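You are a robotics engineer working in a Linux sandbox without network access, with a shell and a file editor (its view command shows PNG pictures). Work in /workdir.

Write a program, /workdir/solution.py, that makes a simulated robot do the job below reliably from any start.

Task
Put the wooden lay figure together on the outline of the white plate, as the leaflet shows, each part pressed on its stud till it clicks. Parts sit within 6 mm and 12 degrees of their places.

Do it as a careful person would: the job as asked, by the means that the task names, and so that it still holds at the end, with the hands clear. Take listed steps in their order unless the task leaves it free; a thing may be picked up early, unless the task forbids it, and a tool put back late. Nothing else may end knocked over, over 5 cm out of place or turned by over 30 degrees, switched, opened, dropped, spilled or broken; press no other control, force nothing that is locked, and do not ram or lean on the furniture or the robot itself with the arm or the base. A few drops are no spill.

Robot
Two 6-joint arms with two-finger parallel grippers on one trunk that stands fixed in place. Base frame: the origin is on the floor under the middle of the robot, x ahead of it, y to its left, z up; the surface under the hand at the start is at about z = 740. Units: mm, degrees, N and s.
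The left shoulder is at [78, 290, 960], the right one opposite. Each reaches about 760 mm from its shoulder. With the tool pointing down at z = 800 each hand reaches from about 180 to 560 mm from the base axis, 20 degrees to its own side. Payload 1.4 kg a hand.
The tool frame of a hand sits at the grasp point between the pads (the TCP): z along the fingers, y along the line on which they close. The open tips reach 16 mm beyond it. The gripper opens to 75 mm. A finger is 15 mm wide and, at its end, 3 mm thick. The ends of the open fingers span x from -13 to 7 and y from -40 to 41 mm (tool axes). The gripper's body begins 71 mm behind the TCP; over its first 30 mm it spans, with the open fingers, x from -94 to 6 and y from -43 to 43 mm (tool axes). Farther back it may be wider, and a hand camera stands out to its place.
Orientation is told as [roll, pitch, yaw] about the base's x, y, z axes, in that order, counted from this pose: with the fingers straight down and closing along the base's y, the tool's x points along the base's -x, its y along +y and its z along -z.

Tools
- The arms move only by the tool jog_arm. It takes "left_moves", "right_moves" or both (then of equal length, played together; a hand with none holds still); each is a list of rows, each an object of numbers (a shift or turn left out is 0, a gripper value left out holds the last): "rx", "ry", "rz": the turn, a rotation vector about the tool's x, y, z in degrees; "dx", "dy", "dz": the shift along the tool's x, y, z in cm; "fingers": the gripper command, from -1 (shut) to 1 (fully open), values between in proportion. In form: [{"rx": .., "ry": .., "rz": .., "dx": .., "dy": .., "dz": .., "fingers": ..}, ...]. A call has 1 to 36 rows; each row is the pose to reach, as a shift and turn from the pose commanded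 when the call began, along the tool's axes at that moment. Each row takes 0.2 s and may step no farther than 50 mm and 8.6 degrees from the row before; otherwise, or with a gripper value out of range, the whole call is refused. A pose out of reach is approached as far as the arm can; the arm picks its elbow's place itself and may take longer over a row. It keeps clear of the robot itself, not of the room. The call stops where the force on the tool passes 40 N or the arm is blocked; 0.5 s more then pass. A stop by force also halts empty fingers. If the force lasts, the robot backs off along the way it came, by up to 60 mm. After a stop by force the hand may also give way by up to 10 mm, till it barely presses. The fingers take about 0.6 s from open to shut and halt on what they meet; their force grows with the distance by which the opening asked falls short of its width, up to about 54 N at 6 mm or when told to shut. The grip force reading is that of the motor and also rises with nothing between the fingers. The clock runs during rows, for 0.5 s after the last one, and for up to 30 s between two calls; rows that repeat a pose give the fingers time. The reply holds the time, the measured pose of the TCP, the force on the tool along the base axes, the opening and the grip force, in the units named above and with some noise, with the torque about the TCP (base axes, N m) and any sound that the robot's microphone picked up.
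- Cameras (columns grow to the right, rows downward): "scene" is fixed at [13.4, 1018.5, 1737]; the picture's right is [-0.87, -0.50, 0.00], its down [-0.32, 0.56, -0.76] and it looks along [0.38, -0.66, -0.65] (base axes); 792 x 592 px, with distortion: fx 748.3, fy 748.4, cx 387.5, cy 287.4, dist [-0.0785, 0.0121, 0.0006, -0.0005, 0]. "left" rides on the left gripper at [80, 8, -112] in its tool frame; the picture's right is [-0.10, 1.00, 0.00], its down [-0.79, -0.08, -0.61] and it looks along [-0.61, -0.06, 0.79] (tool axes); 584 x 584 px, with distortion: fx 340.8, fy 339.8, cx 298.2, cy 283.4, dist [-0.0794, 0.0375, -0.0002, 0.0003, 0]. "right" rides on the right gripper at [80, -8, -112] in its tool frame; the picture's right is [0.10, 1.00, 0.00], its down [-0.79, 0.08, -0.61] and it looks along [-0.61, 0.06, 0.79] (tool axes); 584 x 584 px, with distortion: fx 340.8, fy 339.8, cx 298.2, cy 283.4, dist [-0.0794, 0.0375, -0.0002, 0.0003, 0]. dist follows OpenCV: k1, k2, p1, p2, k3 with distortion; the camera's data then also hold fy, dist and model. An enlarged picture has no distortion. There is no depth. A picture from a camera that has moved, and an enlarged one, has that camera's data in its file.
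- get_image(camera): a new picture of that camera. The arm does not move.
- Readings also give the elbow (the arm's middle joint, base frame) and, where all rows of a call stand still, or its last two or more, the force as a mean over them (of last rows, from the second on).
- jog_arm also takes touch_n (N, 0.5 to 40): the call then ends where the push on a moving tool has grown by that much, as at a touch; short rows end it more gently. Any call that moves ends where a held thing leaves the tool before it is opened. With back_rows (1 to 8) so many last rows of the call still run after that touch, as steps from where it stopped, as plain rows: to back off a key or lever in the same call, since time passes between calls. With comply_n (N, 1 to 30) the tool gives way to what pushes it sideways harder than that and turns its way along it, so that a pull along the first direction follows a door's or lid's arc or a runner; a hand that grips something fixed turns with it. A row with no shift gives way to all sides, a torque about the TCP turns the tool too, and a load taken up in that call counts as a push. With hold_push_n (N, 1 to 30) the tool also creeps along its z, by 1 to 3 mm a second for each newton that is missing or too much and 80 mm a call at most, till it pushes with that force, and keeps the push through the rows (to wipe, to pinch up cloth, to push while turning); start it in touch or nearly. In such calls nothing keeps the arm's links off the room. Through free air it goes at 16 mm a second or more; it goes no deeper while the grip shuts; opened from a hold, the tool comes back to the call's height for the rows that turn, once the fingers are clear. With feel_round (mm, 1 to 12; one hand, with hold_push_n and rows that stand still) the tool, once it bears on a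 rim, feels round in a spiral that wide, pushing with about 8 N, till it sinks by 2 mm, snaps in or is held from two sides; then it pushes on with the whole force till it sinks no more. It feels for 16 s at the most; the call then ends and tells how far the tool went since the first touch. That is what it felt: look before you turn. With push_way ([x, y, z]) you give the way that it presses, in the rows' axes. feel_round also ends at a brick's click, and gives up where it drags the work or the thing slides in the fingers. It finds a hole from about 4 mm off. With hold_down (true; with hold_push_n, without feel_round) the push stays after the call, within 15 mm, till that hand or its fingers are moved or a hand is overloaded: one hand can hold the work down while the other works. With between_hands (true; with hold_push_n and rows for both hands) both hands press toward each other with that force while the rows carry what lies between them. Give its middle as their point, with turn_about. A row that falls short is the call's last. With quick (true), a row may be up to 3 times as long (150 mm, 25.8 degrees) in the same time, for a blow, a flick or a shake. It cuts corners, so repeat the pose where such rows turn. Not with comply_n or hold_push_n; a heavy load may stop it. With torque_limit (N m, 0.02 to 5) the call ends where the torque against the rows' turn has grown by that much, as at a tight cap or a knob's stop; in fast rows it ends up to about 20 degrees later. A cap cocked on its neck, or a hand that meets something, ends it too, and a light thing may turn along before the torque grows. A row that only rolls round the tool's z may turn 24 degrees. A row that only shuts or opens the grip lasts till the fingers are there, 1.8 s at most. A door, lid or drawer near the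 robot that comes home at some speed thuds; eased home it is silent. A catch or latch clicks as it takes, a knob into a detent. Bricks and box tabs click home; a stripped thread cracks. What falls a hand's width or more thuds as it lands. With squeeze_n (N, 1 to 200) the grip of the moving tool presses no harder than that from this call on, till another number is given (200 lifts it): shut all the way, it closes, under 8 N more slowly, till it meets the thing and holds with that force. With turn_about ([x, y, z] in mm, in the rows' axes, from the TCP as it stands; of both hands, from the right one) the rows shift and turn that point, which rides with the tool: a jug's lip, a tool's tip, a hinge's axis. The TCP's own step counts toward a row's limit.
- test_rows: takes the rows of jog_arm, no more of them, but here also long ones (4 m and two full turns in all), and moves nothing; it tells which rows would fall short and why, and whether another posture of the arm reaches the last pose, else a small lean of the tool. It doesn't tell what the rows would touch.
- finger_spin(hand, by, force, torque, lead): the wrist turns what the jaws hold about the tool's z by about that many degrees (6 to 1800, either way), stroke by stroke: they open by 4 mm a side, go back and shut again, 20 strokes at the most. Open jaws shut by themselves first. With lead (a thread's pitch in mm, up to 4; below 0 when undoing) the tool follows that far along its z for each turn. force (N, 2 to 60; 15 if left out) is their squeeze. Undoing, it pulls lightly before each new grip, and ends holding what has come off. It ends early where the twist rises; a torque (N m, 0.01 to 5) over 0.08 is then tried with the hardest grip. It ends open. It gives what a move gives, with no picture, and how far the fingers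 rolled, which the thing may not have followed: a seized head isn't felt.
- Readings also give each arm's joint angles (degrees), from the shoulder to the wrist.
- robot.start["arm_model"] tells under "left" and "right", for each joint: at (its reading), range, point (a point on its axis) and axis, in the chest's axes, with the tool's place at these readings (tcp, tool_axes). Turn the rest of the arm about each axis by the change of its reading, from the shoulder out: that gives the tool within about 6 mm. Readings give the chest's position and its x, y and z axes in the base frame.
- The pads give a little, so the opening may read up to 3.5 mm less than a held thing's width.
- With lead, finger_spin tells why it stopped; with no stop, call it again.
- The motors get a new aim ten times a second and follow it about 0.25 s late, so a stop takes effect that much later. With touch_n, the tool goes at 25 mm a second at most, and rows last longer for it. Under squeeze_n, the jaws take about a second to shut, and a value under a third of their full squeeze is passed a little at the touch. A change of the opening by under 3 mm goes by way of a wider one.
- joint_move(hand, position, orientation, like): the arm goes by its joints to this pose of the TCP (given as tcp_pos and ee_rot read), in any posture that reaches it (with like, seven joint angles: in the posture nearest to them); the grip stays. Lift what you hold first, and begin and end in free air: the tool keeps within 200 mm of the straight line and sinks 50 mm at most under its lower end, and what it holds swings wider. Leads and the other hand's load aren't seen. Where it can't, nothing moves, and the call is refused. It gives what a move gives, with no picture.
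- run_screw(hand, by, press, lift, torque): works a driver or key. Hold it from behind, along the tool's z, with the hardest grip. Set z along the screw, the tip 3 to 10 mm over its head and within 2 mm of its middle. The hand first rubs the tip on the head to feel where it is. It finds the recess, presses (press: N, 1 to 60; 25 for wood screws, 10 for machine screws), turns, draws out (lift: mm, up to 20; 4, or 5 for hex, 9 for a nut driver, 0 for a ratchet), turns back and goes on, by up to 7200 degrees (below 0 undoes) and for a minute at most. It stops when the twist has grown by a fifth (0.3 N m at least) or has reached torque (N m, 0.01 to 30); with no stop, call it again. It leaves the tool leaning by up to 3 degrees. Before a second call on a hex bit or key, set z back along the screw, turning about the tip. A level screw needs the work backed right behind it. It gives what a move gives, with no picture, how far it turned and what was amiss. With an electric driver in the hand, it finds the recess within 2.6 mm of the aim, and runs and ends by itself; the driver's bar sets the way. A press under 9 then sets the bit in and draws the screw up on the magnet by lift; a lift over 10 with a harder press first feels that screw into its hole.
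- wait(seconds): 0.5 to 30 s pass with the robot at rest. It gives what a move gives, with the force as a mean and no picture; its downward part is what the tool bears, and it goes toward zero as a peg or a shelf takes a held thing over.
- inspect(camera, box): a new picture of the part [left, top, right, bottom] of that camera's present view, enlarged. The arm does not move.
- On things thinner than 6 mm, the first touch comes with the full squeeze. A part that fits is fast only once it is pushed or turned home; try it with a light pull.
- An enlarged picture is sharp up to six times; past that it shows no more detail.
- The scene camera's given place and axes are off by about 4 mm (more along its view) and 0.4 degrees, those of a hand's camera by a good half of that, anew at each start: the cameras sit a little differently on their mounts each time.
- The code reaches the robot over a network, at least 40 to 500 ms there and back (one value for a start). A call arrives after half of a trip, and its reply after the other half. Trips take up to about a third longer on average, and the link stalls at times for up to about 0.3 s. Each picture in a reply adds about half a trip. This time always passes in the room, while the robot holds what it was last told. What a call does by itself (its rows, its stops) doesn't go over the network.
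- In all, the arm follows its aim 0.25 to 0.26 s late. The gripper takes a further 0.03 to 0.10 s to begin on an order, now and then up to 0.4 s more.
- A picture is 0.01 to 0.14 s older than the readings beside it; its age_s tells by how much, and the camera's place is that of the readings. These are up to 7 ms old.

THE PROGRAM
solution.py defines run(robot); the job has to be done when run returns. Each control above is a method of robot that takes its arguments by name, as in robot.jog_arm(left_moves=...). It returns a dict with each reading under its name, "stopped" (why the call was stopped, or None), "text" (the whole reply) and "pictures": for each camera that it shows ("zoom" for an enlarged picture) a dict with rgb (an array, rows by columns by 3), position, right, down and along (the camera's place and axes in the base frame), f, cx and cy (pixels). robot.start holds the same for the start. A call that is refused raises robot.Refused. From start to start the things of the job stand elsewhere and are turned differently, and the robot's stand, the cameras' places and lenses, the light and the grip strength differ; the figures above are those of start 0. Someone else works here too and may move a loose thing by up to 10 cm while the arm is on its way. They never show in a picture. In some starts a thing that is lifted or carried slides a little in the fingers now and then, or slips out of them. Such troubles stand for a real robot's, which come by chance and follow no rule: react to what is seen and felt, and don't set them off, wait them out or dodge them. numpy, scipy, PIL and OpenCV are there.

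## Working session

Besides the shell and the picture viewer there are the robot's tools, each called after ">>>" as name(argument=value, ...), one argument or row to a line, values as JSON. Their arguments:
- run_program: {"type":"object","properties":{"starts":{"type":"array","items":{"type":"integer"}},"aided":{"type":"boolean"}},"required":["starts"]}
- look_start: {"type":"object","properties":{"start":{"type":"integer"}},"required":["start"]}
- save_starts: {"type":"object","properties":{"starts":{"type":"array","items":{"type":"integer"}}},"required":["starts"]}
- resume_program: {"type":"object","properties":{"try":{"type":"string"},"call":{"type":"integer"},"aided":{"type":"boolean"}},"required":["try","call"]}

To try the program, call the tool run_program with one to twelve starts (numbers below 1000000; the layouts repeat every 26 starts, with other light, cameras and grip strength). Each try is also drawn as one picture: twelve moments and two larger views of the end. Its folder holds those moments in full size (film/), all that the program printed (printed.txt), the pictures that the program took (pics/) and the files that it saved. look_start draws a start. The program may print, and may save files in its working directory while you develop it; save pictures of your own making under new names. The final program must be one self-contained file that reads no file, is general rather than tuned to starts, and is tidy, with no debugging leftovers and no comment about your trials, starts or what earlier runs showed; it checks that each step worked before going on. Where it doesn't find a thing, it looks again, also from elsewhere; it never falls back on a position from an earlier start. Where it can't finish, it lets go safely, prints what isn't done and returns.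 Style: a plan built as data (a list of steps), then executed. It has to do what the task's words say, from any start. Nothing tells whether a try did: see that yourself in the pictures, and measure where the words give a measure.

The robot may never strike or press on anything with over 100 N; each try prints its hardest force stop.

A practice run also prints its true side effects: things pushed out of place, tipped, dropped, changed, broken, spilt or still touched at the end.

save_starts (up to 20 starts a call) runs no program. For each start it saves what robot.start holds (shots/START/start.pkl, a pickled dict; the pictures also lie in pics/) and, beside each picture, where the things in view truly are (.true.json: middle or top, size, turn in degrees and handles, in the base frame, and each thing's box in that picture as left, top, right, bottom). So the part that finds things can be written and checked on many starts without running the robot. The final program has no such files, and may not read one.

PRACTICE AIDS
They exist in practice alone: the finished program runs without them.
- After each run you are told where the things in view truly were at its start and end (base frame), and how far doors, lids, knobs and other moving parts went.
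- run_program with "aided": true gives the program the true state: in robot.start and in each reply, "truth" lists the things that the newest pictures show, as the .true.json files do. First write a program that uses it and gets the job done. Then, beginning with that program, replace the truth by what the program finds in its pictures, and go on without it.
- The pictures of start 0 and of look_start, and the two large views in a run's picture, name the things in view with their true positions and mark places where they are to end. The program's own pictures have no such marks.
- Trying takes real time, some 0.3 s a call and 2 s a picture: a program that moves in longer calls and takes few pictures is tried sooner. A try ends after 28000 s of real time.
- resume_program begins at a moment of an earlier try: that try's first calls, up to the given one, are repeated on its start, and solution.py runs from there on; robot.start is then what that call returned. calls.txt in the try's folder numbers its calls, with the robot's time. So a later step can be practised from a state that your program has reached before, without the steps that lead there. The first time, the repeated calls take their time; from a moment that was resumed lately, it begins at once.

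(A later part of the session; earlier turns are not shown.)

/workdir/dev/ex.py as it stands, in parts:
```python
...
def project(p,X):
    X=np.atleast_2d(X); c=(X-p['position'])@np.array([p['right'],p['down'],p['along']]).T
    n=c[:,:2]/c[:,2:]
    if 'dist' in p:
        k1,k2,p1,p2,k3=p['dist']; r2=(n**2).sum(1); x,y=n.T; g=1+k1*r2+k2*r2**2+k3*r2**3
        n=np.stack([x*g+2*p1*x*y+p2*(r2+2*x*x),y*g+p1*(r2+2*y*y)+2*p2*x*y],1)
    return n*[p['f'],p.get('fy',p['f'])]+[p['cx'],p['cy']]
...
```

>>> run_program(
  starts=[0,1,2,3,4,5,6,7,8,9,10,11],
  aided=true,
)

```text
start 0: the program ran to its end; ended at 4 s after 7 calls; force stops 0; side effects: none; picture: runs/006_start0/film.png
truly, at the start (base frame, mm): wooden pelvis middle [662.0, -299.0, 759.0], turned -72.0 degrees; wooden waist middle [484.0, -369.0, 755.0], turned 173.0 degrees; wooden chest middle [641.0, 499.0, 760.0], turned -8.0 degrees; wooden neck middle [329.0, 247.0, 751.0], turned 127.0 degrees; wooden head middle [490.0, 382.0, 760.0], turned -28.0 degrees; pale thigh middle [402.0, 306.0, 759.0], turned -171.0 degrees; pale shin middle [402.0, 186.0, 758.0], turned -177.0 degrees; pale foot middle [660.0, 395.0, 757.0], turned 156.0 degrees; pale upper arm middle [393.0, 416.0, 758.0], turned -170.0 degrees; pale forearm middle [355.0, 122.0, 757.0], turned -26.0 degrees; pale hand middle [402.0, 245.0, 757.0], turned 180.0 degrees; dark thigh middle [604.0, -205.0, 759.0], turned 155.0 degrees; dark shin middle [512.0, -260.0, 758.0], turned -93.0 degrees; dark foot middle [410.0, 55.0, 757.0], turned 164.0 degrees; dark upper arm middle [324.0, -106.0, 749.0], turned -143.0 degrees; dark forearm middle [431.0, -295.0, 757.0], turned -39.0 degrees
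truly, at the end (base frame, mm): wooden pelvis middle [662.0, -299.0, 759.0], turned -72.0 degrees; wooden waist middle [484.0, -369.0, 755.0], turned 173.0 degrees; wooden chest middle [641.0, 499.0, 760.0], turned -8.0 degrees; wooden neck middle [329.0, 247.0, 751.0], turned 127.0 degrees; wooden head middle [490.0, 382.0, 760.0], turned -28.0 degrees; pale thigh middle [402.0, 306.0, 759.0], turned -171.0 degrees; pale shin middle [402.0, 186.0, 758.0], turned -177.0 degrees; pale foot middle [660.0, 395.0, 757.0], turned 156.0 degrees; pale upper arm middle [393.0, 416.0, 758.0], turned -170.0 degrees; pale forearm middle [355.0, 122.0, 757.0], turned -26.0 degrees; pale hand middle [402.0, 245.0, 757.0], turned 180.0 degrees; dark thigh middle [604.0, -205.0, 759.0], turned 155.0 degrees; dark shin middle [512.0, -260.0, 758.0], turned -93.0 degrees; dark foot middle [410.0, 55.0, 757.0], turned 164.0 degrees; dark upper arm middle [324.0, -106.0, 749.0], turned -143.0 degrees; dark forearm middle [431.0, -295.0, 757.0], turned -39.0 degrees
[580.  96. 755.]
[]
[]
[]
[]

start 1: the program ran to its end; ended at 3 s after 7 calls; force stops 0; side effects: none; picture: runs/006_start1/film.png
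truly, at the start (base frame, mm): wooden pelvis middle [456.0, -409.0, 759.0], turned -94.0 degrees; wooden waist middle [404.0, -529.0, 758.0], turned 134.0 degrees; wooden chest middle [591.0, 270.0, 760.0], turned 122.0 degrees; wooden neck middle [289.0, 281.0, 757.0], turned -6.0 degrees; wooden head middle [366.0, 279.0, 760.0], turned 175.0 degrees; pale thigh middle [468.0, 391.0, 750.0], turned -7.0 degrees; pale shin middle [258.0, -96.0, 748.0], turned -93.0 degrees; pale foot middle [276.0, 119.0, 749.0], turned -94.0 degrees; pale upper arm middle [473.0, 271.0, 758.0], turned 148.0 degrees; pale forearm middle [392.0, 185.0, 757.0], turned 23.0 degrees; pale hand middle [352.0, 45.0, 757.0], turned 180.0 degrees; dark thigh middle [352.0, -266.0, 759.0], turned 162.0 degrees; dark shin middle [564.0, -453.0, 758.0], turned 178.0 degrees; dark foot middle [360.0, -145.0, 757.0], turned 164.0 degrees; dark upper arm middle [318.0, -523.0, 758.0], turned 134.0 degrees; dark forearm middle [362.0, -418.0, 757.0], turned 122.0 degrees
truly, at the end (base frame, mm): wooden pelvis middle [456.0, -409.0, 759.0], turned -94.0 degrees; wooden waist middle [404.0, -529.0, 758.0], turned 134.0 degrees; wooden chest middle [591.0, 270.0, 760.0], turned 122.0 degrees; wooden neck middle [289.0, 281.0, 757.0], turned -6.0 degrees; wooden head middle [366.0, 279.0, 760.0], turned 175.0 degrees; pale thigh middle [468.0, 391.0, 750.0], turned -7.0 degrees; pale foot middle [276.0, 119.0, 749.0], turned -94.0 degrees; pale upper arm middle [473.0, 271.0, 758.0], turned 148.0 degrees; pale forearm middle [392.0, 185.0, 757.0], turned 23.0 degrees; pale hand middle [352.0, 45.0, 757.0], turned 180.0 degrees; dark thigh middle [352.0, -266.0, 759.0], turned 162.0 degrees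; dark shin middle [564.0, -453.0, 758.0], turned 178.0 degrees; dark foot middle [360.0, -145.0, 757.0], turned 164.0 degrees; dark upper arm middle [318.0, -523.0, 758.0], turned 134.0 degrees; dark forearm middle [362.0, -418.0, 757.0], turned 122.0 degrees; dark hand middle [266.0, -384.0, 748.0], turned 128.0 degrees
[ 530. -112.  755.]
[]
[]
[]
[]

start 2: the program ran to its end; ended at 4 s after 7 calls; force stops 0; side effects: none; picture: runs/006_start2/film.png
truly, at the start (base frame, mm): wooden pelvis middle [626.0, -394.0, 759.0], turned 127.0 degrees; wooden waist middle [402.0, -438.0, 758.0], turned 5.0 degrees; wooden chest middle [652.0, 309.0, 757.0], turned 95.0 degrees; wooden neck middle [398.0, 422.0, 757.0], turned 81.0 degrees; wooden head middle [483.0, 408.0, 760.0], turned 55.0 degrees; pale thigh middle [544.0, 404.0, 759.0], turned 86.0 degrees; pale shin middle [352.0, 86.0, 758.0], turned -177.0 degrees; pale foot middle [518.0, 281.0, 757.0], turned -84.0 degrees; pale upper arm middle [352.0, 265.0, 758.0], turned -144.0 degrees; pale forearm middle [273.0, 55.0, 748.0], turned -87.0 degrees; pale hand middle [352.0, 145.0, 757.0], turned -180.0 degrees; dark thigh middle [352.0, -166.0, 759.0], turned 162.0 degrees; dark shin middle [312.0, -274.0, 758.0], turned 6.0 degrees; dark foot middle [361.0, -27.0, 757.0], turned 22.0 degrees; dark upper arm middle [352.0, -105.0, 758.0], turned 141.0 degrees; dark forearm middle [308.0, -396.0, 757.0], turned 121.0 degrees
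truly, at the end (base frame, mm): wooden pelvis middle [626.0, -394.0, 759.0], turned 127.0 degrees; wooden waist middle [402.0, -438.0, 758.0], turned 5.0 degrees; wooden chest middle [652.0, 309.0, 757.0], turned 95.0 degrees; wooden neck middle [398.0, 422.0, 757.0], turned 81.0 degrees; wooden head middle [483.0, 408.0, 760.0], turned 55.0 degrees; pale thigh middle [544.0, 404.0, 759.0], turned 86.0 degrees; pale shin middle [352.0, 86.0, 758.0], turned -177.0 degrees; pale foot middle [518.0, 281.0, 757.0], turned -84.0 degrees; pale upper arm middle [352.0, 265.0, 758.0], turned -144.0 degrees; pale forearm middle [273.0, 55.0, 748.0], turned -87.0 degrees; pale hand middle [352.0, 145.0, 757.0], turned -180.0 degrees; dark thigh middle [352.0, -166.0, 759.0], turned 162.0 degrees; dark shin middle [312.0, -274.0, 758.0], turned 6.0 degrees; dark foot middle [361.0, -27.0, 757.0], turned 22.0 degrees; dark upper arm middle [352.0, -105.0, 758.0], turned 141.0 degrees; dark forearm middle [308.0, -396.0, 757.0], turned 121.0 degrees
[522.  -6. 755.]
[]
[]
[]
[]

start 3: the program ran to its end; ended at 5 s after 7 calls; force stops 0; side effects: none; picture: runs/006_start3/film.png
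truly, at the start (base frame, mm): wooden pelvis middle [595.0, -421.0, 757.0], turned 93.0 degrees; wooden waist middle [712.0, -249.0, 758.0], turned 138.0 degrees; wooden chest middle [766.0, 380.0, 760.0], turned -159.0 degrees; wooden neck middle [684.0, 470.0, 757.0], turned -19.0 degrees; wooden head middle [459.0, 462.0, 760.0], turned 157.0 degrees; pale thigh middle [508.0, 245.0, 759.0], turned -19.0 degrees; pale shin middle [420.0, -67.0, 749.0], turned 104.0 degrees; pale foot middle [582.0, 512.0, 748.0], turned -8.0 degrees; pale upper arm middle [518.0, 362.0, 758.0], turned 26.0 degrees; pale forearm middle [524.0, 121.0, 757.0], turned -121.0 degrees; pale hand middle [502.0, 195.0, 757.0], turned -180.0 degrees; dark thigh middle [519.0, -165.0, 759.0], turned -8.0 degrees; dark shin middle [502.0, -234.0, 758.0], turned -173.0 degrees; dark foot middle [510.0, 5.0, 757.0], turned 164.0 degrees; dark upper arm middle [502.0, -55.0, 758.0], turned 141.0 degrees; dark forearm middle [554.0, -324.0, 757.0], turned 168.0 degrees
truly, at the end (base frame, mm): wooden pelvis middle [595.0, -421.0, 757.0], turned 93.0 degrees; wooden waist middle [712.0, -249.0, 758.0], turned 138.0 degrees; wooden chest middle [766.0, 380.0, 760.0], turned -159.0 degrees; wooden neck middle [684.0, 470.0, 757.0], turned -19.0 degrees; wooden head middle [459.0, 462.0, 760.0], turned 157.0 degrees; pale thigh middle [508.0, 245.0, 759.0], turned -19.0 degrees; pale shin middle [420.0, -67.0, 749.0], turned 104.0 degrees; pale foot middle [582.0, 512.0, 748.0], turned -8.0 degrees; pale upper arm middle [518.0, 362.0, 758.0], turned 26.0 degrees; pale forearm middle [524.0, 121.0, 757.0], turned -121.0 degrees; pale hand middle [502.0, 195.0, 757.0], turned -180.0 degrees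; dark thigh middle [519.0, -165.0, 759.0], turned -8.0 degrees; dark shin middle [502.0, -234.0, 758.0], turned -173.0 degrees; dark foot middle [510.0, 5.0, 757.0], turned 164.0 degrees; dark upper arm middle [502.0, -55.0, 758.0], turned 141.0 degrees; dark forearm middle [554.0, -324.0, 757.0], turned 168.0 degrees
[682.  48. 755.]
[]
[]
[]
[]

start 4: the program ran to its end; ended at 3 s after 7 calls; force stops 0; side effects: none; picture: runs/006_start4/film.png
truly, at the start (base frame, mm): wooden pelvis middle [460.0, -576.0, 756.0], turned -171.0 degrees; wooden waist middle [567.0, -408.0, 758.0], turned -21.0 degrees; wooden chest middle [612.0, 210.0, 760.0], turned -179.0 degrees; wooden neck middle [407.0, 282.0, 757.0], turned 3.0 degrees; wooden head middle [657.0, 313.0, 760.0], turned 45.0 degrees; pale thigh middle [406.0, 203.0, 759.0], turned 155.0 degrees; pale shin middle [374.0, 1.0, 758.0], turned 0.0 degrees; pale foot middle [466.0, 325.0, 757.0], turned 1.0 degrees; pale upper arm middle [516.0, 250.0, 758.0], turned 81.0 degrees; pale forearm middle [423.0, -54.0, 757.0], turned -6.0 degrees; pale hand middle [402.0, 45.0, 757.0], turned -180.0 degrees; dark thigh middle [402.0, -266.0, 759.0], turned 162.0 degrees; dark shin middle [638.0, -515.0, 758.0], turned 7.0 degrees; dark foot middle [310.0, -233.0, 748.0], turned -109.0 degrees; dark upper arm middle [402.0, -205.0, 758.0], turned 141.0 degrees; dark forearm middle [348.0, -525.0, 757.0], turned -174.0 degrees
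truly, at the end (base frame, mm): wooden pelvis middle [460.0, -576.0, 756.0], turned -171.0 degrees; wooden waist middle [567.0, -408.0, 758.0], turned -21.0 degrees; wooden chest middle [612.0, 210.0, 760.0], turned -179.0 degrees; wooden neck middle [407.0, 282.0, 757.0], turned 3.0 degrees; wooden head middle [657.0, 313.0, 760.0], turned 45.0 degrees; pale thigh middle [406.0, 203.0, 759.0], turned 155.0 degrees; pale shin middle [374.0, 1.0, 758.0], turned 0.0 degrees; pale foot middle [466.0, 325.0, 757.0], turned 1.0 degrees; pale upper arm middle [516.0, 250.0, 758.0], turned 81.0 degrees; pale forearm middle [423.0, -54.0, 757.0], turned -6.0 degrees; pale hand middle [402.0, 45.0, 757.0], turned -180.0 degrees; dark thigh middle [402.0, -266.0, 759.0], turned 162.0 degrees; dark shin middle [638.0, -515.0, 758.0], turned 7.0 degrees; dark foot middle [310.0, -233.0, 748.0], turned -109.0 degrees; dark upper arm middle [402.0, -205.0, 758.0], turned 141.0 degrees; dark forearm middle [348.0, -525.0, 757.0], turned -174.0 degrees
[ 566. -102.  755.]
[]
[]
[]
[]

start 5: the program ran to its end; ended at 5 s after 7 calls; force stops 0; side effects: none; picture: runs/006_start5/film.png
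truly, at the start (base frame, mm): wooden pelvis middle [652.0, -205.0, 759.0], turned -66.0 degrees; wooden waist middle [640.0, -300.0, 758.0], turned 158.0 degrees; wooden chest middle [706.0, 485.0, 760.0], turned -157.0 degrees; wooden neck middle [364.0, 330.0, 748.0], turned 86.0 degrees; wooden head middle [544.0, 502.0, 760.0], turned 149.0 degrees; pale thigh middle [564.0, 423.0, 759.0], turned -166.0 degrees; pale shin middle [430.0, 501.0, 758.0], turned 158.0 degrees; pale foot middle [518.0, 595.0, 748.0], turned -95.0 degrees; pale upper arm middle [381.0, 177.0, 755.0], turned -17.0 degrees; pale forearm middle [492.0, 148.0, 757.0], turned 109.0 degrees; pale hand middle [452.0, 245.0, 757.0], turned -180.0 degrees; dark thigh middle [452.0, -66.0, 759.0], turned 162.0 degrees; dark shin middle [544.0, -382.0, 755.0], turned -93.0 degrees; dark foot middle [405.0, -137.0, 757.0], turned -89.0 degrees; dark upper arm middle [476.0, 36.0, 758.0], turned -136.0 degrees; dark forearm middle [551.0, -241.0, 757.0], turned -22.0 degrees
truly, at the end (base frame, mm): wooden pelvis middle [652.0, -205.0, 759.0], turned -66.0 degrees; wooden waist middle [640.0, -300.0, 758.0], turned 158.0 degrees; wooden chest middle [706.0, 485.0, 760.0], turned -157.0 degrees; wooden neck middle [364.0, 330.0, 748.0], turned 86.0 degrees; wooden head middle [544.0, 502.0, 760.0], turned 149.0 degrees; pale thigh middle [564.0, 423.0, 759.0], turned -166.0 degrees; pale shin middle [430.0, 501.0, 758.0], turned 158.0 degrees; pale foot middle [518.0, 595.0, 748.0], turned -95.0 degrees; pale upper arm middle [381.0, 177.0, 755.0], turned -17.0 degrees; pale forearm middle [492.0, 148.0, 757.0], turned 109.0 degrees; pale hand middle [452.0, 245.0, 757.0], turned -180.0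 degrees; dark thigh middle [452.0, -66.0, 759.0], turned 162.0 degrees; dark shin middle [544.0, -382.0, 755.0], turned -93.0 degrees; dark foot middle [405.0, -137.0, 757.0], turned -89.0 degrees; dark upper arm middle [476.0, 36.0, 758.0], turned -136.0 degrees; dark forearm middle [551.0, -241.0, 757.0], turned -22.0 degrees
[632.  76. 755.]
[]
[]
[]
[]

start 6: the program ran to its end; ended at 4 s after 7 calls; force stops 0; side effects: none; picture: runs/006_start6/film.png
truly, at the start (base frame, mm): wooden pelvis middle [674.0, -403.0, 759.0], turned 8.0 degrees; wooden waist middle [587.0, -442.0, 758.0], turned -133.0 degrees; wooden chest middle [662.0, 210.0, 760.0], turned -179.0 degrees; wooden neck middle [650.0, 324.0, 757.0], turned 20.0 degrees; wooden head middle [592.0, 432.0, 751.0], turned 125.0 degrees; pale thigh middle [464.0, 332.0, 759.0], turned 87.0 degrees; pale shin middle [466.0, -76.0, 758.0], turned 24.0 degrees; pale foot middle [362.0, 15.0, 750.0], turned -92.0 degrees; pale upper arm middle [536.0, 263.0, 758.0], turned -91.0 degrees; pale forearm middle [367.0, 143.0, 748.0], turned 80.0 degrees; pale hand middle [452.0, 45.0, 757.0], turned -180.0 degrees; dark thigh middle [452.0, -266.0, 759.0], turned 162.0 degrees; dark shin middle [461.0, -388.0, 758.0], turned -13.0 degrees; dark foot middle [460.0, -145.0, 757.0], turned 164.0 degrees; dark upper arm middle [483.0, 127.0, 758.0], turned 1.0 degrees; dark forearm middle [381.0, -463.0, 754.0], turned 37.0 degrees
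truly, at the end (base frame, mm): wooden pelvis middle [674.0, -403.0, 759.0], turned 8.0 degrees; wooden waist middle [587.0, -442.0, 758.0], turned -133.0 degrees; wooden chest middle [662.0, 210.0, 760.0], turned -179.0 degrees; wooden neck middle [650.0, 324.0, 757.0], turned 20.0 degrees; wooden head middle [592.0, 432.0, 751.0], turned 125.0 degrees; pale thigh middle [464.0, 332.0, 759.0], turned 87.0 degrees; pale shin middle [466.0, -76.0, 758.0], turned 24.0 degrees; pale foot middle [362.0, 15.0, 750.0], turned -92.0 degrees; pale upper arm middle [536.0, 263.0, 758.0], turned -91.0 degrees; pale forearm middle [367.0, 143.0, 748.0], turned 80.0 degrees; pale hand middle [452.0, 45.0, 757.0], turned -180.0 degrees; dark thigh middle [452.0, -266.0, 759.0], turned 162.0 degrees; dark shin middle [461.0, -388.0, 758.0], turned -13.0 degrees; dark upper arm middle [483.0, 127.0, 758.0], turned 1.0 degrees; dark forearm middle [381.0, -463.0, 754.0], turned 37.0 degrees; dark hand middle [532.0, -519.0, 757.0], turned 163.0 degrees
[ 630. -120.  755.]
[]
[]
[]
[]

start 7: the program ran to its end; ended at 7 s after 7 calls; force stops 0; side effects: none; picture: runs/006_start7/film.png
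truly, at the start (base frame, mm): wooden pelvis middle [629.0, -390.0, 759.0], turned 138.0 degrees; wooden waist middle [350.0, -452.0, 758.0], turned 117.0 degrees; wooden chest middle [537.0, 495.0, 751.0], turned -126.0 degrees; wooden neck middle [416.0, 454.0, 751.0], turned 32.0 degrees; wooden head middle [651.0, 317.0, 754.0], turned 26.0 degrees; pale thigh middle [518.0, 284.0, 759.0], turned -7.0 degrees; pale shin middle [352.0, 86.0, 758.0], turned -177.0 degrees; pale foot middle [458.0, 373.0, 757.0], turned -34.0 degrees; pale upper arm middle [341.0, 421.0, 758.0], turned 80.0 degrees; pale forearm middle [258.0, 111.0, 748.0], turned 74.0 degrees; pale hand middle [352.0, 145.0, 757.0], turned -180.0 degrees; dark thigh middle [396.0, -342.0, 759.0], turned 89.0 degrees; dark shin middle [311.0, -322.0, 758.0], turned 103.0 degrees; dark foot middle [312.0, -26.0, 757.0], turned -26.0 degrees; dark upper arm middle [352.0, -105.0, 758.0], turned 141.0 degrees; dark forearm middle [519.0, -407.0, 757.0], turned 178.0 degrees
truly, at the end (base frame, mm): wooden pelvis middle [629.0, -390.0, 759.0], turned 138.0 degrees; wooden waist middle [350.0, -452.0, 758.0], turned 117.0 degrees; wooden chest middle [537.0, 495.0, 751.0], turned -126.0 degrees; wooden neck middle [416.0, 454.0, 751.0], turned 32.0 degrees; wooden head middle [651.0, 317.0, 754.0], turned 26.0 degrees; pale thigh middle [518.0, 284.0, 759.0], turned -7.0 degrees; pale shin middle [352.0, 86.0, 758.0], turned -177.0 degrees; pale foot middle [458.0, 373.0, 757.0], turned -34.0 degrees; pale upper arm middle [341.0, 421.0, 758.0], turned 80.0 degrees; pale forearm middle [258.0, 111.0, 748.0], turned 74.0 degrees; pale hand middle [352.0, 145.0, 757.0], turned -180.0 degrees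; dark thigh middle [396.0, -342.0, 759.0], turned 89.0 degrees; dark shin middle [311.0, -322.0, 758.0], turned 103.0 degrees; dark foot middle [312.0, -26.0, 757.0], turned -26.0 degrees; dark upper arm middle [352.0, -105.0, 758.0], turned 141.0 degrees; dark forearm middle [519.0, -407.0, 757.0], turned 178.0 degrees
[536. -12. 755.]
[]
[]
[]
[]

start 8: the program ran to its end; ended at 7 s after 7 calls; force stops 0; side effects: none; picture: runs/006_start8/film.png
truly, at the start (base frame, mm): wooden pelvis middle [517.0, -426.0, 759.0], turned 16.0 degrees; wooden waist middle [433.0, -337.0, 758.0], turned -16.0 degrees; wooden chest middle [562.0, 310.0, 760.0], turned -179.0 degrees; wooden neck middle [496.0, 441.0, 757.0], turned 67.0 degrees; wooden head middle [345.0, 313.0, 760.0], turned 34.0 degrees; pale thigh middle [419.0, 421.0, 759.0], turned 141.0 degrees; pale shin middle [352.0, 86.0, 758.0], turned -177.0 degrees; pale foot middle [297.0, 398.0, 757.0], turned -169.0 degrees; pale upper arm middle [577.0, 412.0, 758.0], turned -159.0 degrees; pale forearm middle [345.0, 25.0, 757.0], turned 38.0 degrees; pale hand middle [352.0, 145.0, 757.0], turned -180.0 degrees; dark thigh middle [365.0, -220.0, 759.0], turned 74.0 degrees; dark shin middle [263.0, -341.0, 749.0], turned -87.0 degrees; dark foot middle [360.0, -45.0, 757.0], turned 164.0 degrees; dark upper arm middle [352.0, -105.0, 758.0], turned 141.0 degrees; dark forearm middle [628.0, -323.0, 757.0], turned 82.0 degrees
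truly, at the end (base frame, mm): wooden pelvis middle [517.0, -426.0, 759.0], turned 16.0 degrees; wooden waist middle [433.0, -337.0, 758.0], turned -16.0 degrees; wooden chest middle [562.0, 310.0, 760.0], turned -179.0 degrees; wooden neck middle [496.0, 441.0, 757.0], turned 67.0 degrees; wooden head middle [345.0, 313.0, 760.0], turned 34.0 degrees; pale thigh middle [419.0, 421.0, 759.0], turned 141.0 degrees; pale shin middle [352.0, 86.0, 758.0], turned -177.0 degrees; pale foot middle [297.0, 398.0, 757.0], turned -169.0 degrees; pale upper arm middle [577.0, 412.0, 758.0], turned -159.0 degrees; pale forearm middle [345.0, 25.0, 757.0], turned 38.0 degrees; pale hand middle [352.0, 145.0, 757.0], turned -180.0 degrees; dark thigh middle [365.0, -220.0, 759.0], turned 74.0 degrees; dark shin middle [263.0, -341.0, 749.0], turned -87.0 degrees; dark foot middle [360.0, -45.0, 757.0], turned 164.0 degrees; dark upper arm middle [352.0, -105.0, 758.0], turned 141.0 degrees; dark forearm middle [628.0, -323.0, 757.0], turned 82.0 degrees
[528. -20. 755.]
[]
[]
[]
[]

start 9: the program ran to its end; ended at 5 s after 7 calls; force stops 0; side effects: none; picture: runs/006_start9/film.png
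truly, at the start (base frame, mm): wooden pelvis middle [620.0, -386.0, 759.0], turned 61.0 degrees; wooden waist middle [609.0, -243.0, 758.0], turned -80.0 degrees; wooden chest middle [612.0, 360.0, 760.0], turned -179.0 degrees; wooden neck middle [478.0, 344.0, 757.0], turned 162.0 degrees; wooden head middle [575.0, 563.0, 751.0], turned -166.0 degrees; pale thigh middle [587.0, 456.0, 759.0], turned 173.0 degrees; pale shin middle [375.0, 263.0, 758.0], turned 129.0 degrees; pale foot middle [736.0, 400.0, 749.0], turned -100.0 degrees; pale upper arm middle [337.0, 364.0, 757.0], turned -84.0 degrees; pale forearm middle [442.0, -19.0, 757.0], turned 101.0 degrees; pale hand middle [402.0, 195.0, 757.0], turned -180.0 degrees; dark thigh middle [350.0, -119.0, 759.0], turned 32.0 degrees; dark shin middle [419.0, -289.0, 758.0], turned 72.0 degrees; dark foot middle [329.0, -26.0, 748.0], turned 80.0 degrees; dark upper arm middle [511.0, -275.0, 758.0], turned 91.0 degrees; dark forearm middle [324.0, -301.0, 748.0], turned 79.0 degrees
truly, at the end (base frame, mm): wooden pelvis middle [620.0, -386.0, 759.0], turned 61.0 degrees; wooden waist middle [609.0, -243.0, 758.0], turned -80.0 degrees; wooden chest middle [612.0, 360.0, 760.0], turned -179.0 degrees; wooden neck middle [478.0, 344.0, 757.0], turned 162.0 degrees; wooden head middle [575.0, 563.0, 751.0], turned -166.0 degrees; pale thigh middle [587.0, 456.0, 759.0], turned 173.0 degrees; pale shin middle [375.0, 263.0, 758.0], turned 129.0 degrees; pale foot middle [736.0, 400.0, 749.0], turned -100.0 degrees; pale upper arm middle [337.0, 364.0, 757.0], turned -84.0 degrees; pale forearm middle [442.0, -19.0, 757.0], turned 101.0 degrees; pale hand middle [402.0, 195.0, 757.0], turned -180.0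 degrees; dark thigh middle [350.0, -119.0, 759.0], turned 32.0 degrees; dark shin middle [419.0, -289.0, 758.0], turned 72.0 degrees; dark foot middle [329.0, -26.0, 748.0], turned 80.0 degrees; dark upper arm middle [511.0, -275.0, 758.0], turned 91.0 degrees; dark forearm middle [324.0, -301.0, 748.0], turned 79.0 degrees
[578.  30. 755.]
[]
[]
[]
[]

start 10: the program ran to its end; ended at 5 s after 7 calls; force stops 0; side effects: none; picture: runs/006_start10/film.png
truly, at the start (base frame, mm): wooden pelvis middle [598.0, -402.0, 759.0], turned -179.0 degrees; wooden waist middle [692.0, -369.0, 754.0], turned -101.0 degrees; wooden chest middle [620.0, 253.0, 760.0], turned 8.0 degrees; wooden neck middle [600.0, 446.0, 748.0], turned 178.0 degrees; wooden head middle [540.0, 256.0, 760.0], turned -101.0 degrees; pale thigh middle [412.0, 368.0, 759.0], turned -176.0 degrees; pale shin middle [402.0, -17.0, 758.0], turned 119.0 degrees; pale foot middle [389.0, 284.0, 757.0], turned 100.0 degrees; pale upper arm middle [338.0, 161.0, 757.0], turned -109.0 degrees; pale forearm middle [327.0, -35.0, 749.0], turned 113.0 degrees; pale hand middle [402.0, 95.0, 757.0], turned 180.0 degrees; dark thigh middle [412.0, -266.0, 759.0], turned 146.0 degrees; dark shin middle [511.0, -368.0, 758.0], turned 116.0 degrees; dark foot middle [330.0, -180.0, 751.0], turned -36.0 degrees; dark upper arm middle [447.0, -492.0, 758.0], turned 158.0 degrees; dark forearm middle [319.0, -389.0, 748.0], turned 131.0 degrees
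truly, at the end (base frame, mm): wooden pelvis middle [598.0, -402.0, 759.0], turned -179.0 degrees; wooden waist middle [692.0, -369.0, 754.0], turned -101.0 degrees; wooden chest middle [620.0, 253.0, 760.0], turned 8.0 degrees; wooden neck middle [600.0, 446.0, 748.0], turned 178.0 degrees; wooden head middle [540.0, 256.0, 760.0], turned -101.0 degrees; pale thigh middle [412.0, 368.0, 759.0], turned -176.0 degrees; pale shin middle [402.0, -17.0, 758.0], turned 119.0 degrees; pale foot middle [389.0, 284.0, 757.0], turned 100.0 degrees; pale upper arm middle [338.0, 161.0, 757.0], turned -109.0 degrees; pale forearm middle [327.0, -35.0, 749.0], turned 113.0 degrees; pale hand middle [402.0, 95.0, 757.0], turned 180.0 degrees; dark thigh middle [412.0, -266.0, 759.0], turned 146.0 degrees; dark shin middle [511.0, -368.0, 758.0], turned 116.0 degrees; dark foot middle [330.0, -180.0, 751.0], turned -36.0 degrees; dark upper arm middle [447.0, -492.0, 758.0], turned 158.0 degrees; dark forearm middle [319.0, -389.0, 748.0], turned 131.0 degrees
[580. -48. 755.]
[]
[]
[]
[]

start 11: the program ran to its end; ended at 5 s after 7 calls; force stops 0; side effects: none; picture: runs/006_start11/film.png
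truly, at the start (base frame, mm): wooden pelvis middle [532.0, -395.0, 759.0], turned -107.0 degrees; wooden waist middle [525.0, -292.0, 758.0], turned -25.0 degrees; wooden chest middle [657.0, 375.0, 760.0], turned 85.0 degrees; wooden neck middle [494.0, 262.0, 757.0], turned -79.0 degrees; wooden head middle [406.0, 426.0, 760.0], turned -83.0 degrees; pale thigh middle [366.0, 298.0, 759.0], turned -35.0 degrees; pale shin middle [406.0, 201.0, 758.0], turned 28.0 degrees; pale foot middle [540.0, 285.0, 757.0], turned -98.0 degrees; pale upper arm middle [568.0, 526.0, 749.0], turned -12.0 degrees; pale forearm middle [362.0, 24.0, 757.0], turned 140.0 degrees; pale hand middle [402.0, 145.0, 757.0], turned -180.0 degrees; dark thigh middle [402.0, -166.0, 759.0], turned 162.0 degrees; dark shin middle [441.0, -450.0, 758.0], turned 79.0 degrees; dark foot middle [410.0, -45.0, 757.0], turned 164.0 degrees; dark upper arm middle [402.0, -105.0, 758.0], turned 141.0 degrees; dark forearm middle [358.0, -309.0, 757.0], turned -175.0 degrees
truly, at the end (base frame, mm): wooden pelvis middle [532.0, -395.0, 759.0], turned -107.0 degrees; wooden waist middle [525.0, -292.0, 758.0], turned -25.0 degrees; wooden chest middle [657.0, 375.0, 760.0], turned 85.0 degrees; wooden neck middle [494.0, 262.0, 757.0], turned -79.0 degrees; wooden head middle [406.0, 426.0, 760.0], turned -83.0 degrees; pale thigh middle [366.0, 298.0, 759.0], turned -35.0 degrees; pale shin middle [406.0, 201.0, 758.0], turned 28.0 degrees; pale foot middle [540.0, 285.0, 757.0], turned -98.0 degrees; pale upper arm middle [568.0, 526.0, 749.0], turned -12.0 degrees; pale forearm middle [362.0, 24.0, 757.0], turned 140.0 degrees; pale hand middle [402.0, 145.0, 757.0], turned -180.0 degrees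; dark thigh middle [402.0, -166.0, 759.0], turned 162.0 degrees; dark shin middle [441.0, -450.0, 758.0], turned 79.0 degrees; dark foot middle [410.0, -45.0, 757.0], turned 164.0 degrees; dark upper arm middle [402.0, -105.0, 758.0], turned 141.0 degrees; dark forearm middle [358.0, -309.0, 757.0], turned -175.0 degrees
[576. -10. 755.]
[]
[]
[]
[]
```

```bash
cd /workdir; cat > tmp/rect.py <<'E'
import sys; sys.path.insert(0,'dev')
from ex import *
def rect(s,z=755,res=0.2):
    D=pickle.load(open(f'runs/006_start{s}/shots.pkl','rb'))
    c=D['c']
    ys,xs=np.meshgrid(c[1]+np.arange(260,-260,-res),c[0]+np.arange(130,-130,-res))
    X=np.c_[xs.ravel(),ys.ravel(),np.full(xs.size,z)]
    acc=np.zeros(xs.shape+(3,),np.float32); w=np.zeros(xs.shape,np.float32)
    for sh in D['shots'][1:]:
        p=sh['pic']; uv=project(p,X).astype(np.float32).reshape(xs.shape+(2,))
        H,W=p['rgb'].shape[:2]
        ww=np.clip(np.minimum(np.minimum(uv[...,0],W-1-uv[...,0]),np.minimum(uv[...,1],H-1-uv[...,1])),0,50)
        acc+=cv2.remap(p['rgb'],uv,None,cv2.INTER_CUBIC)*ww[...,None]; w+=ww
    return (acc/np.maximum(w,1e-6)[...,None]).clip(0,255).astype(np.uint8),c,[round(sh['pic']['f']) for sh in D['shots'][1:]]
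if __name__=='__main__':
    ims=[]
    for s in range(12):
        im,c,f=rect(s); cv2.imwrite(f'tmp/rect{s}.png',im[:,:,::-1]); print(s,c,f)
        ims.append(cv2.resize(im[:,:,::-1],(624,312),interpolation=cv2.INTER_AREA))
    cv2.imwrite('tmp/p0.png',np.vstack([np.hstack(ims[i:i+3]) for i in range(0,12,3)]))
E
python3 tmp/rect.py
```

```text
0 [580.  96. 755.] [4773, 4554, 4318, 4069]
1 [ 530. -112.  755.] [4269, 4416, 4638, 4836]
2 [522.  -6. 755.] [4050, 3830, 3590, 3347]
3 [682.  48. 755.] [3762, 3620, 3380, 3078]
4 [ 566. -102.  755.] [3812, 3629, 3276, 2975]
5 [632.  76. 755.] [3127, 3410, 3735, 3959]
6 [ 630. -120.  755.] [5364, 5578, 5805, 6046]
7 [536. -12. 755.] [6506, 6233, 5983, 5747]
8 [528. -20. 755.] [4222, 4444, 4639, 4886]
9 [578.  30. 755.] [3025, 3323, 3648, 3964]
10 [580. -48. 755.] [6269, 6016, 5777, 5414]
11 [576. -10. 755.] [4210, 4218, 4221, 4218]
```

View /workdir/tmp/p0.png

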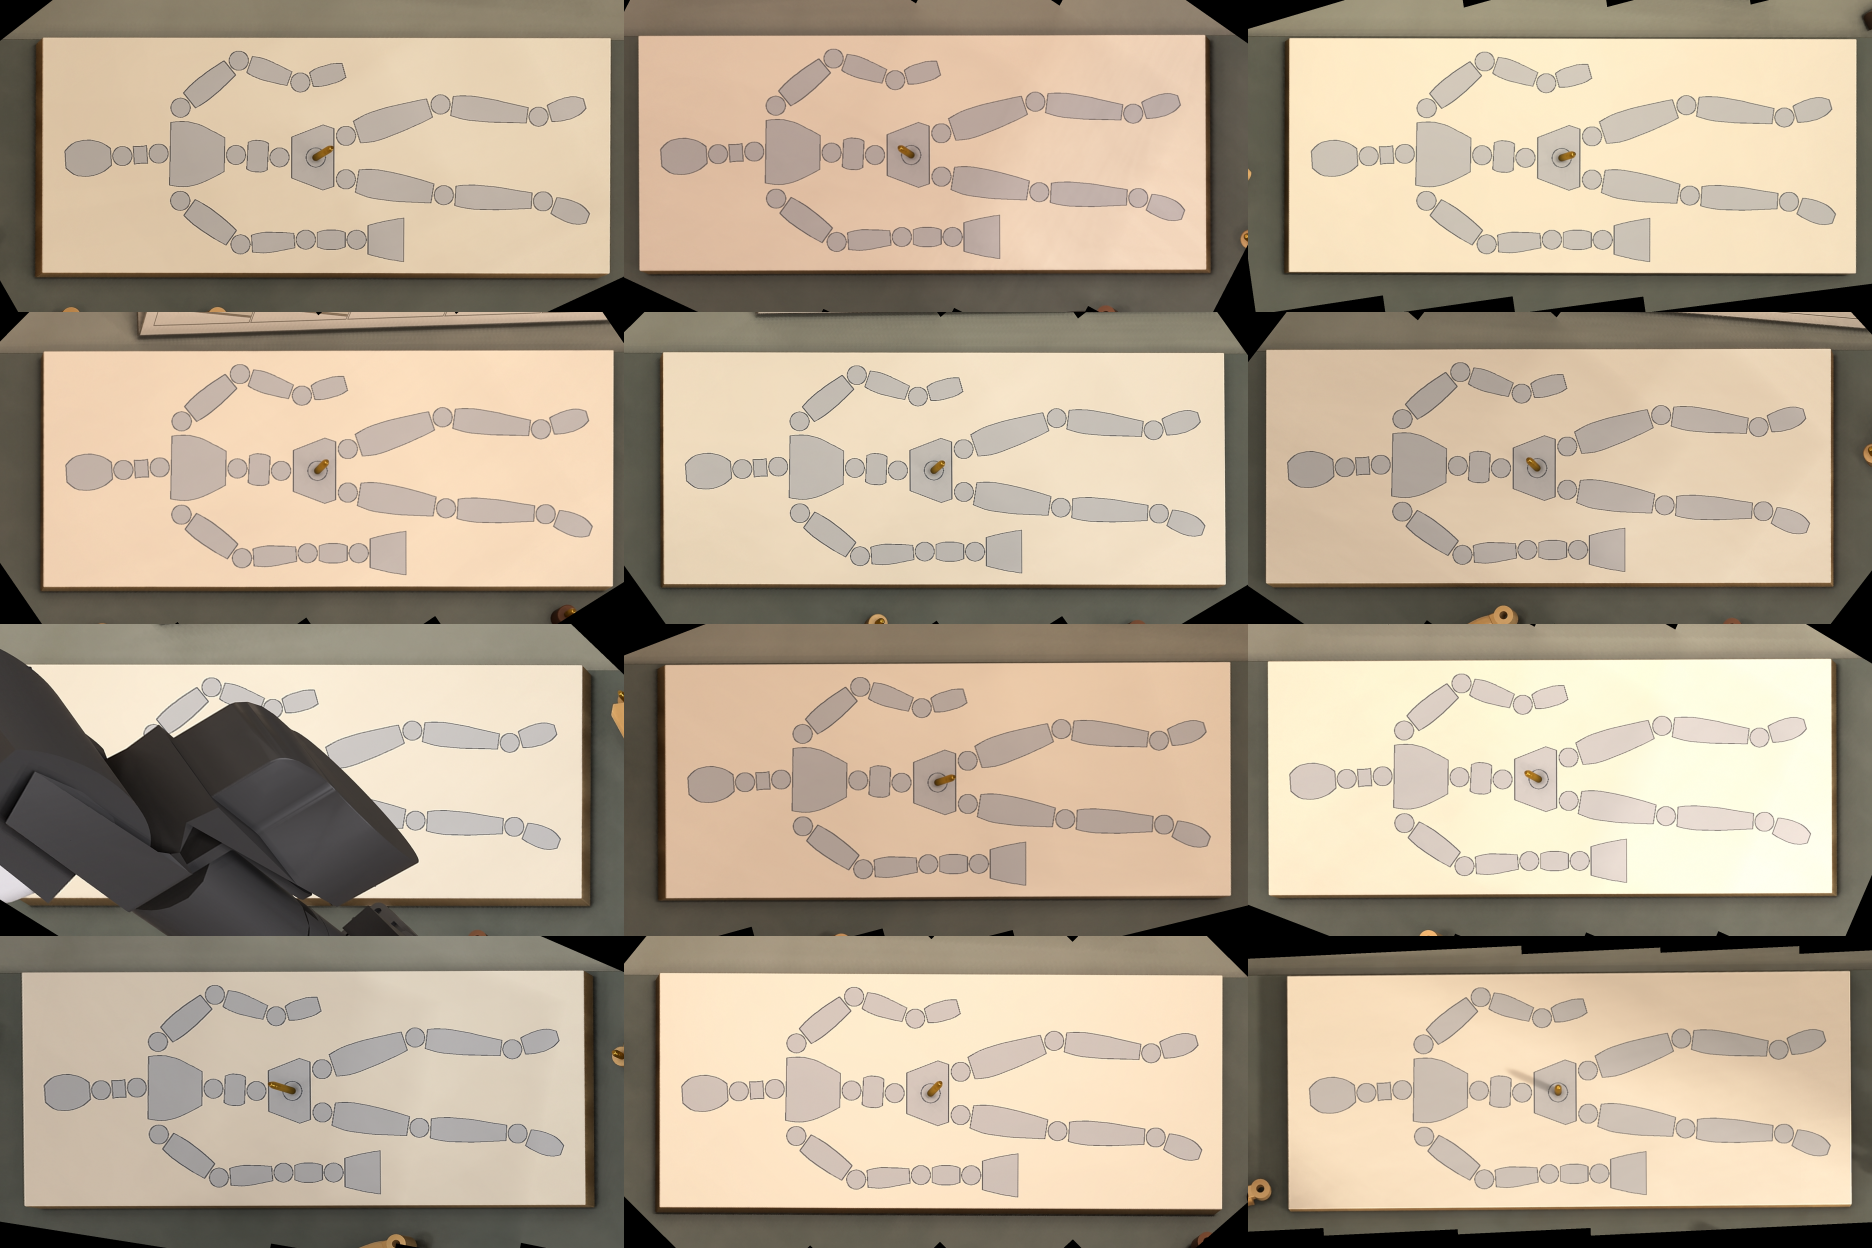

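```bash
cd /workdir; cat > tmp/avg.py <<'E'
import cv2,numpy as np
S=[0,1,2,3,4,5,7,8,9,10,11]
def norm(im):
    g=im.astype(np.float32).mean(2)
    bg=cv2.GaussianBlur(cv2.dilate(cv2.GaussianBlur(g,(0,0),3),np.ones((301,301),np.uint8)),(0,0),60)
    return g/bg
ims={s:norm(cv2.imread(f'tmp/rect{s}.png')) for s in S}
ref=ims[2]
Hs={}
for s in S:
    small=lambda x:cv2.resize(x,None,fx=.25,fy=.25,interpolation=cv2.INTER_AREA)
    a,b=small(ref),small(ims[s])
    t=a[60:270,60:620]; m=cv2.matchTemplate(b,t,cv2.TM_CCOEFF_NORMED); y,x=np.unravel_index(m.argmax(),m.shape)
    H=np.array([[1,0,x-60],[0,1,y-60],[0,0,1]],np.float32)
    mask=np.zeros(ref.shape,np.uint8)
    _,H=cv2.findTransformECC(a,b,H,cv2.MOTION_HOMOGRAPHY,(3,100,1e-6),None,5)
    Z=np.array([[4,0,1.5],[0,4,1.5],[0,0,1]]); H=(Z@H@np.linalg.inv(Z)).astype(np.float32)
    T=np.array([[1,0,200],[0,1,185],[0,0,1]],np.float32)
    hp=lambda x:cv2.GaussianBlur(x,(0,0),1.5)-cv2.GaussianBlur(x,(0,0),6)
    cc,H2=cv2.findTransformECC(hp(ref)[185:1110,200:2500],hp(ims[s]),H@T,cv2.MOTION_HOMOGRAPHY,(3,60,1e-7),None,3)
    Hs[s]=H2@np.linalg.inv(T); Hs[s]/=Hs[s][2,2]; print(s,cc,Hs[s][:2].round(4).ravel())
# mean frame
g=np.array([[x,y] for x in (200,1350,2500) for y in (150,650,1150)],np.float32)
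pts=np.array([cv2.perspectiveTransform(g[None],Hs[s])[0] for s in S]); 
m=(pts-pts.mean(1,keepdims=True)).mean(0)+[1300,650]
print('scale sd',np.std(np.linalg.norm(pts[:,7]-pts[:,1],axis=1))/2300)
Hm=cv2.findHomography(m.astype(np.float32),g)[0]
st=np.array([cv2.warpPerspective(ims[s],Hs[s]@Hm,(2600,1300),flags=cv2.INTER_CUBIC|cv2.WARP_INVERSE_MAP) for s in S])
av=np.median(st,0); np.save('tmp/avg.npy',av); cv2.imwrite('tmp/avg.png',cv2.resize((av*240).clip(0,255).astype(np.uint8),None,fx=.6,fy=.6,interpolation=cv2.INTER_AREA))
E
python3 tmp/avg.py
```

```text
0 0.9878078839467767 [ 1.0032e+00 -1.0000e-04  6.1199e+00 -7.0000e-04  1.0066e+00 -4.2106e+00]
1 0.9855488146588891 [ 1.002800e+00  6.800000e-03 -1.164573e+02 -3.300000e-03  1.004800e+00
 -9.652300e+00]
2 0.999999926555716 [1. 0. 0. 0. 1. 0.]
3 0.9843645899255598 [ 1.0065e+00  1.0000e-03  7.7443e+00 -3.6000e-03  1.0084e+00  3.6979e+00]
4 0.9896512581206164 [ 9.9350e-01  5.1000e-03 -1.0070e+01 -1.0000e-04  9.9000e-01  9.6068e+00]
5 0.9858774361364798 [ 9.97700e-01  9.00000e-04 -9.89706e+01 -3.20000e-03  9.99800e-01
 -2.30660e+00]
7 0.9888133789142678 [ 9.99300e-01  5.90000e-03 -1.53140e+00 -6.40000e-03  9.98900e-01
  1.25934e+01]
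8 0.985179029985243 [ 9.95100e-01  6.40000e-03 -9.28428e+01 -6.20000e-03  1.00110e+00
 -2.76480e+00]
9 0.9835127711719763 [ 9.92000e-01  1.33000e-02 -8.55427e+01 -5.10000e-03  1.00260e+00
 -6.60560e+00]
10 0.9883669322926858 [ 9.96500e-01  1.00000e-03 -2.27858e+01  2.60000e-03  1.00250e+00
 -5.97590e+00]
11 0.9873357315736028 [ 9.92900e-01  8.70000e-03 -1.16224e+01 -1.09000e-02  9.95900e-01
  1.05754e+01]
scale sd 0.004549071
```

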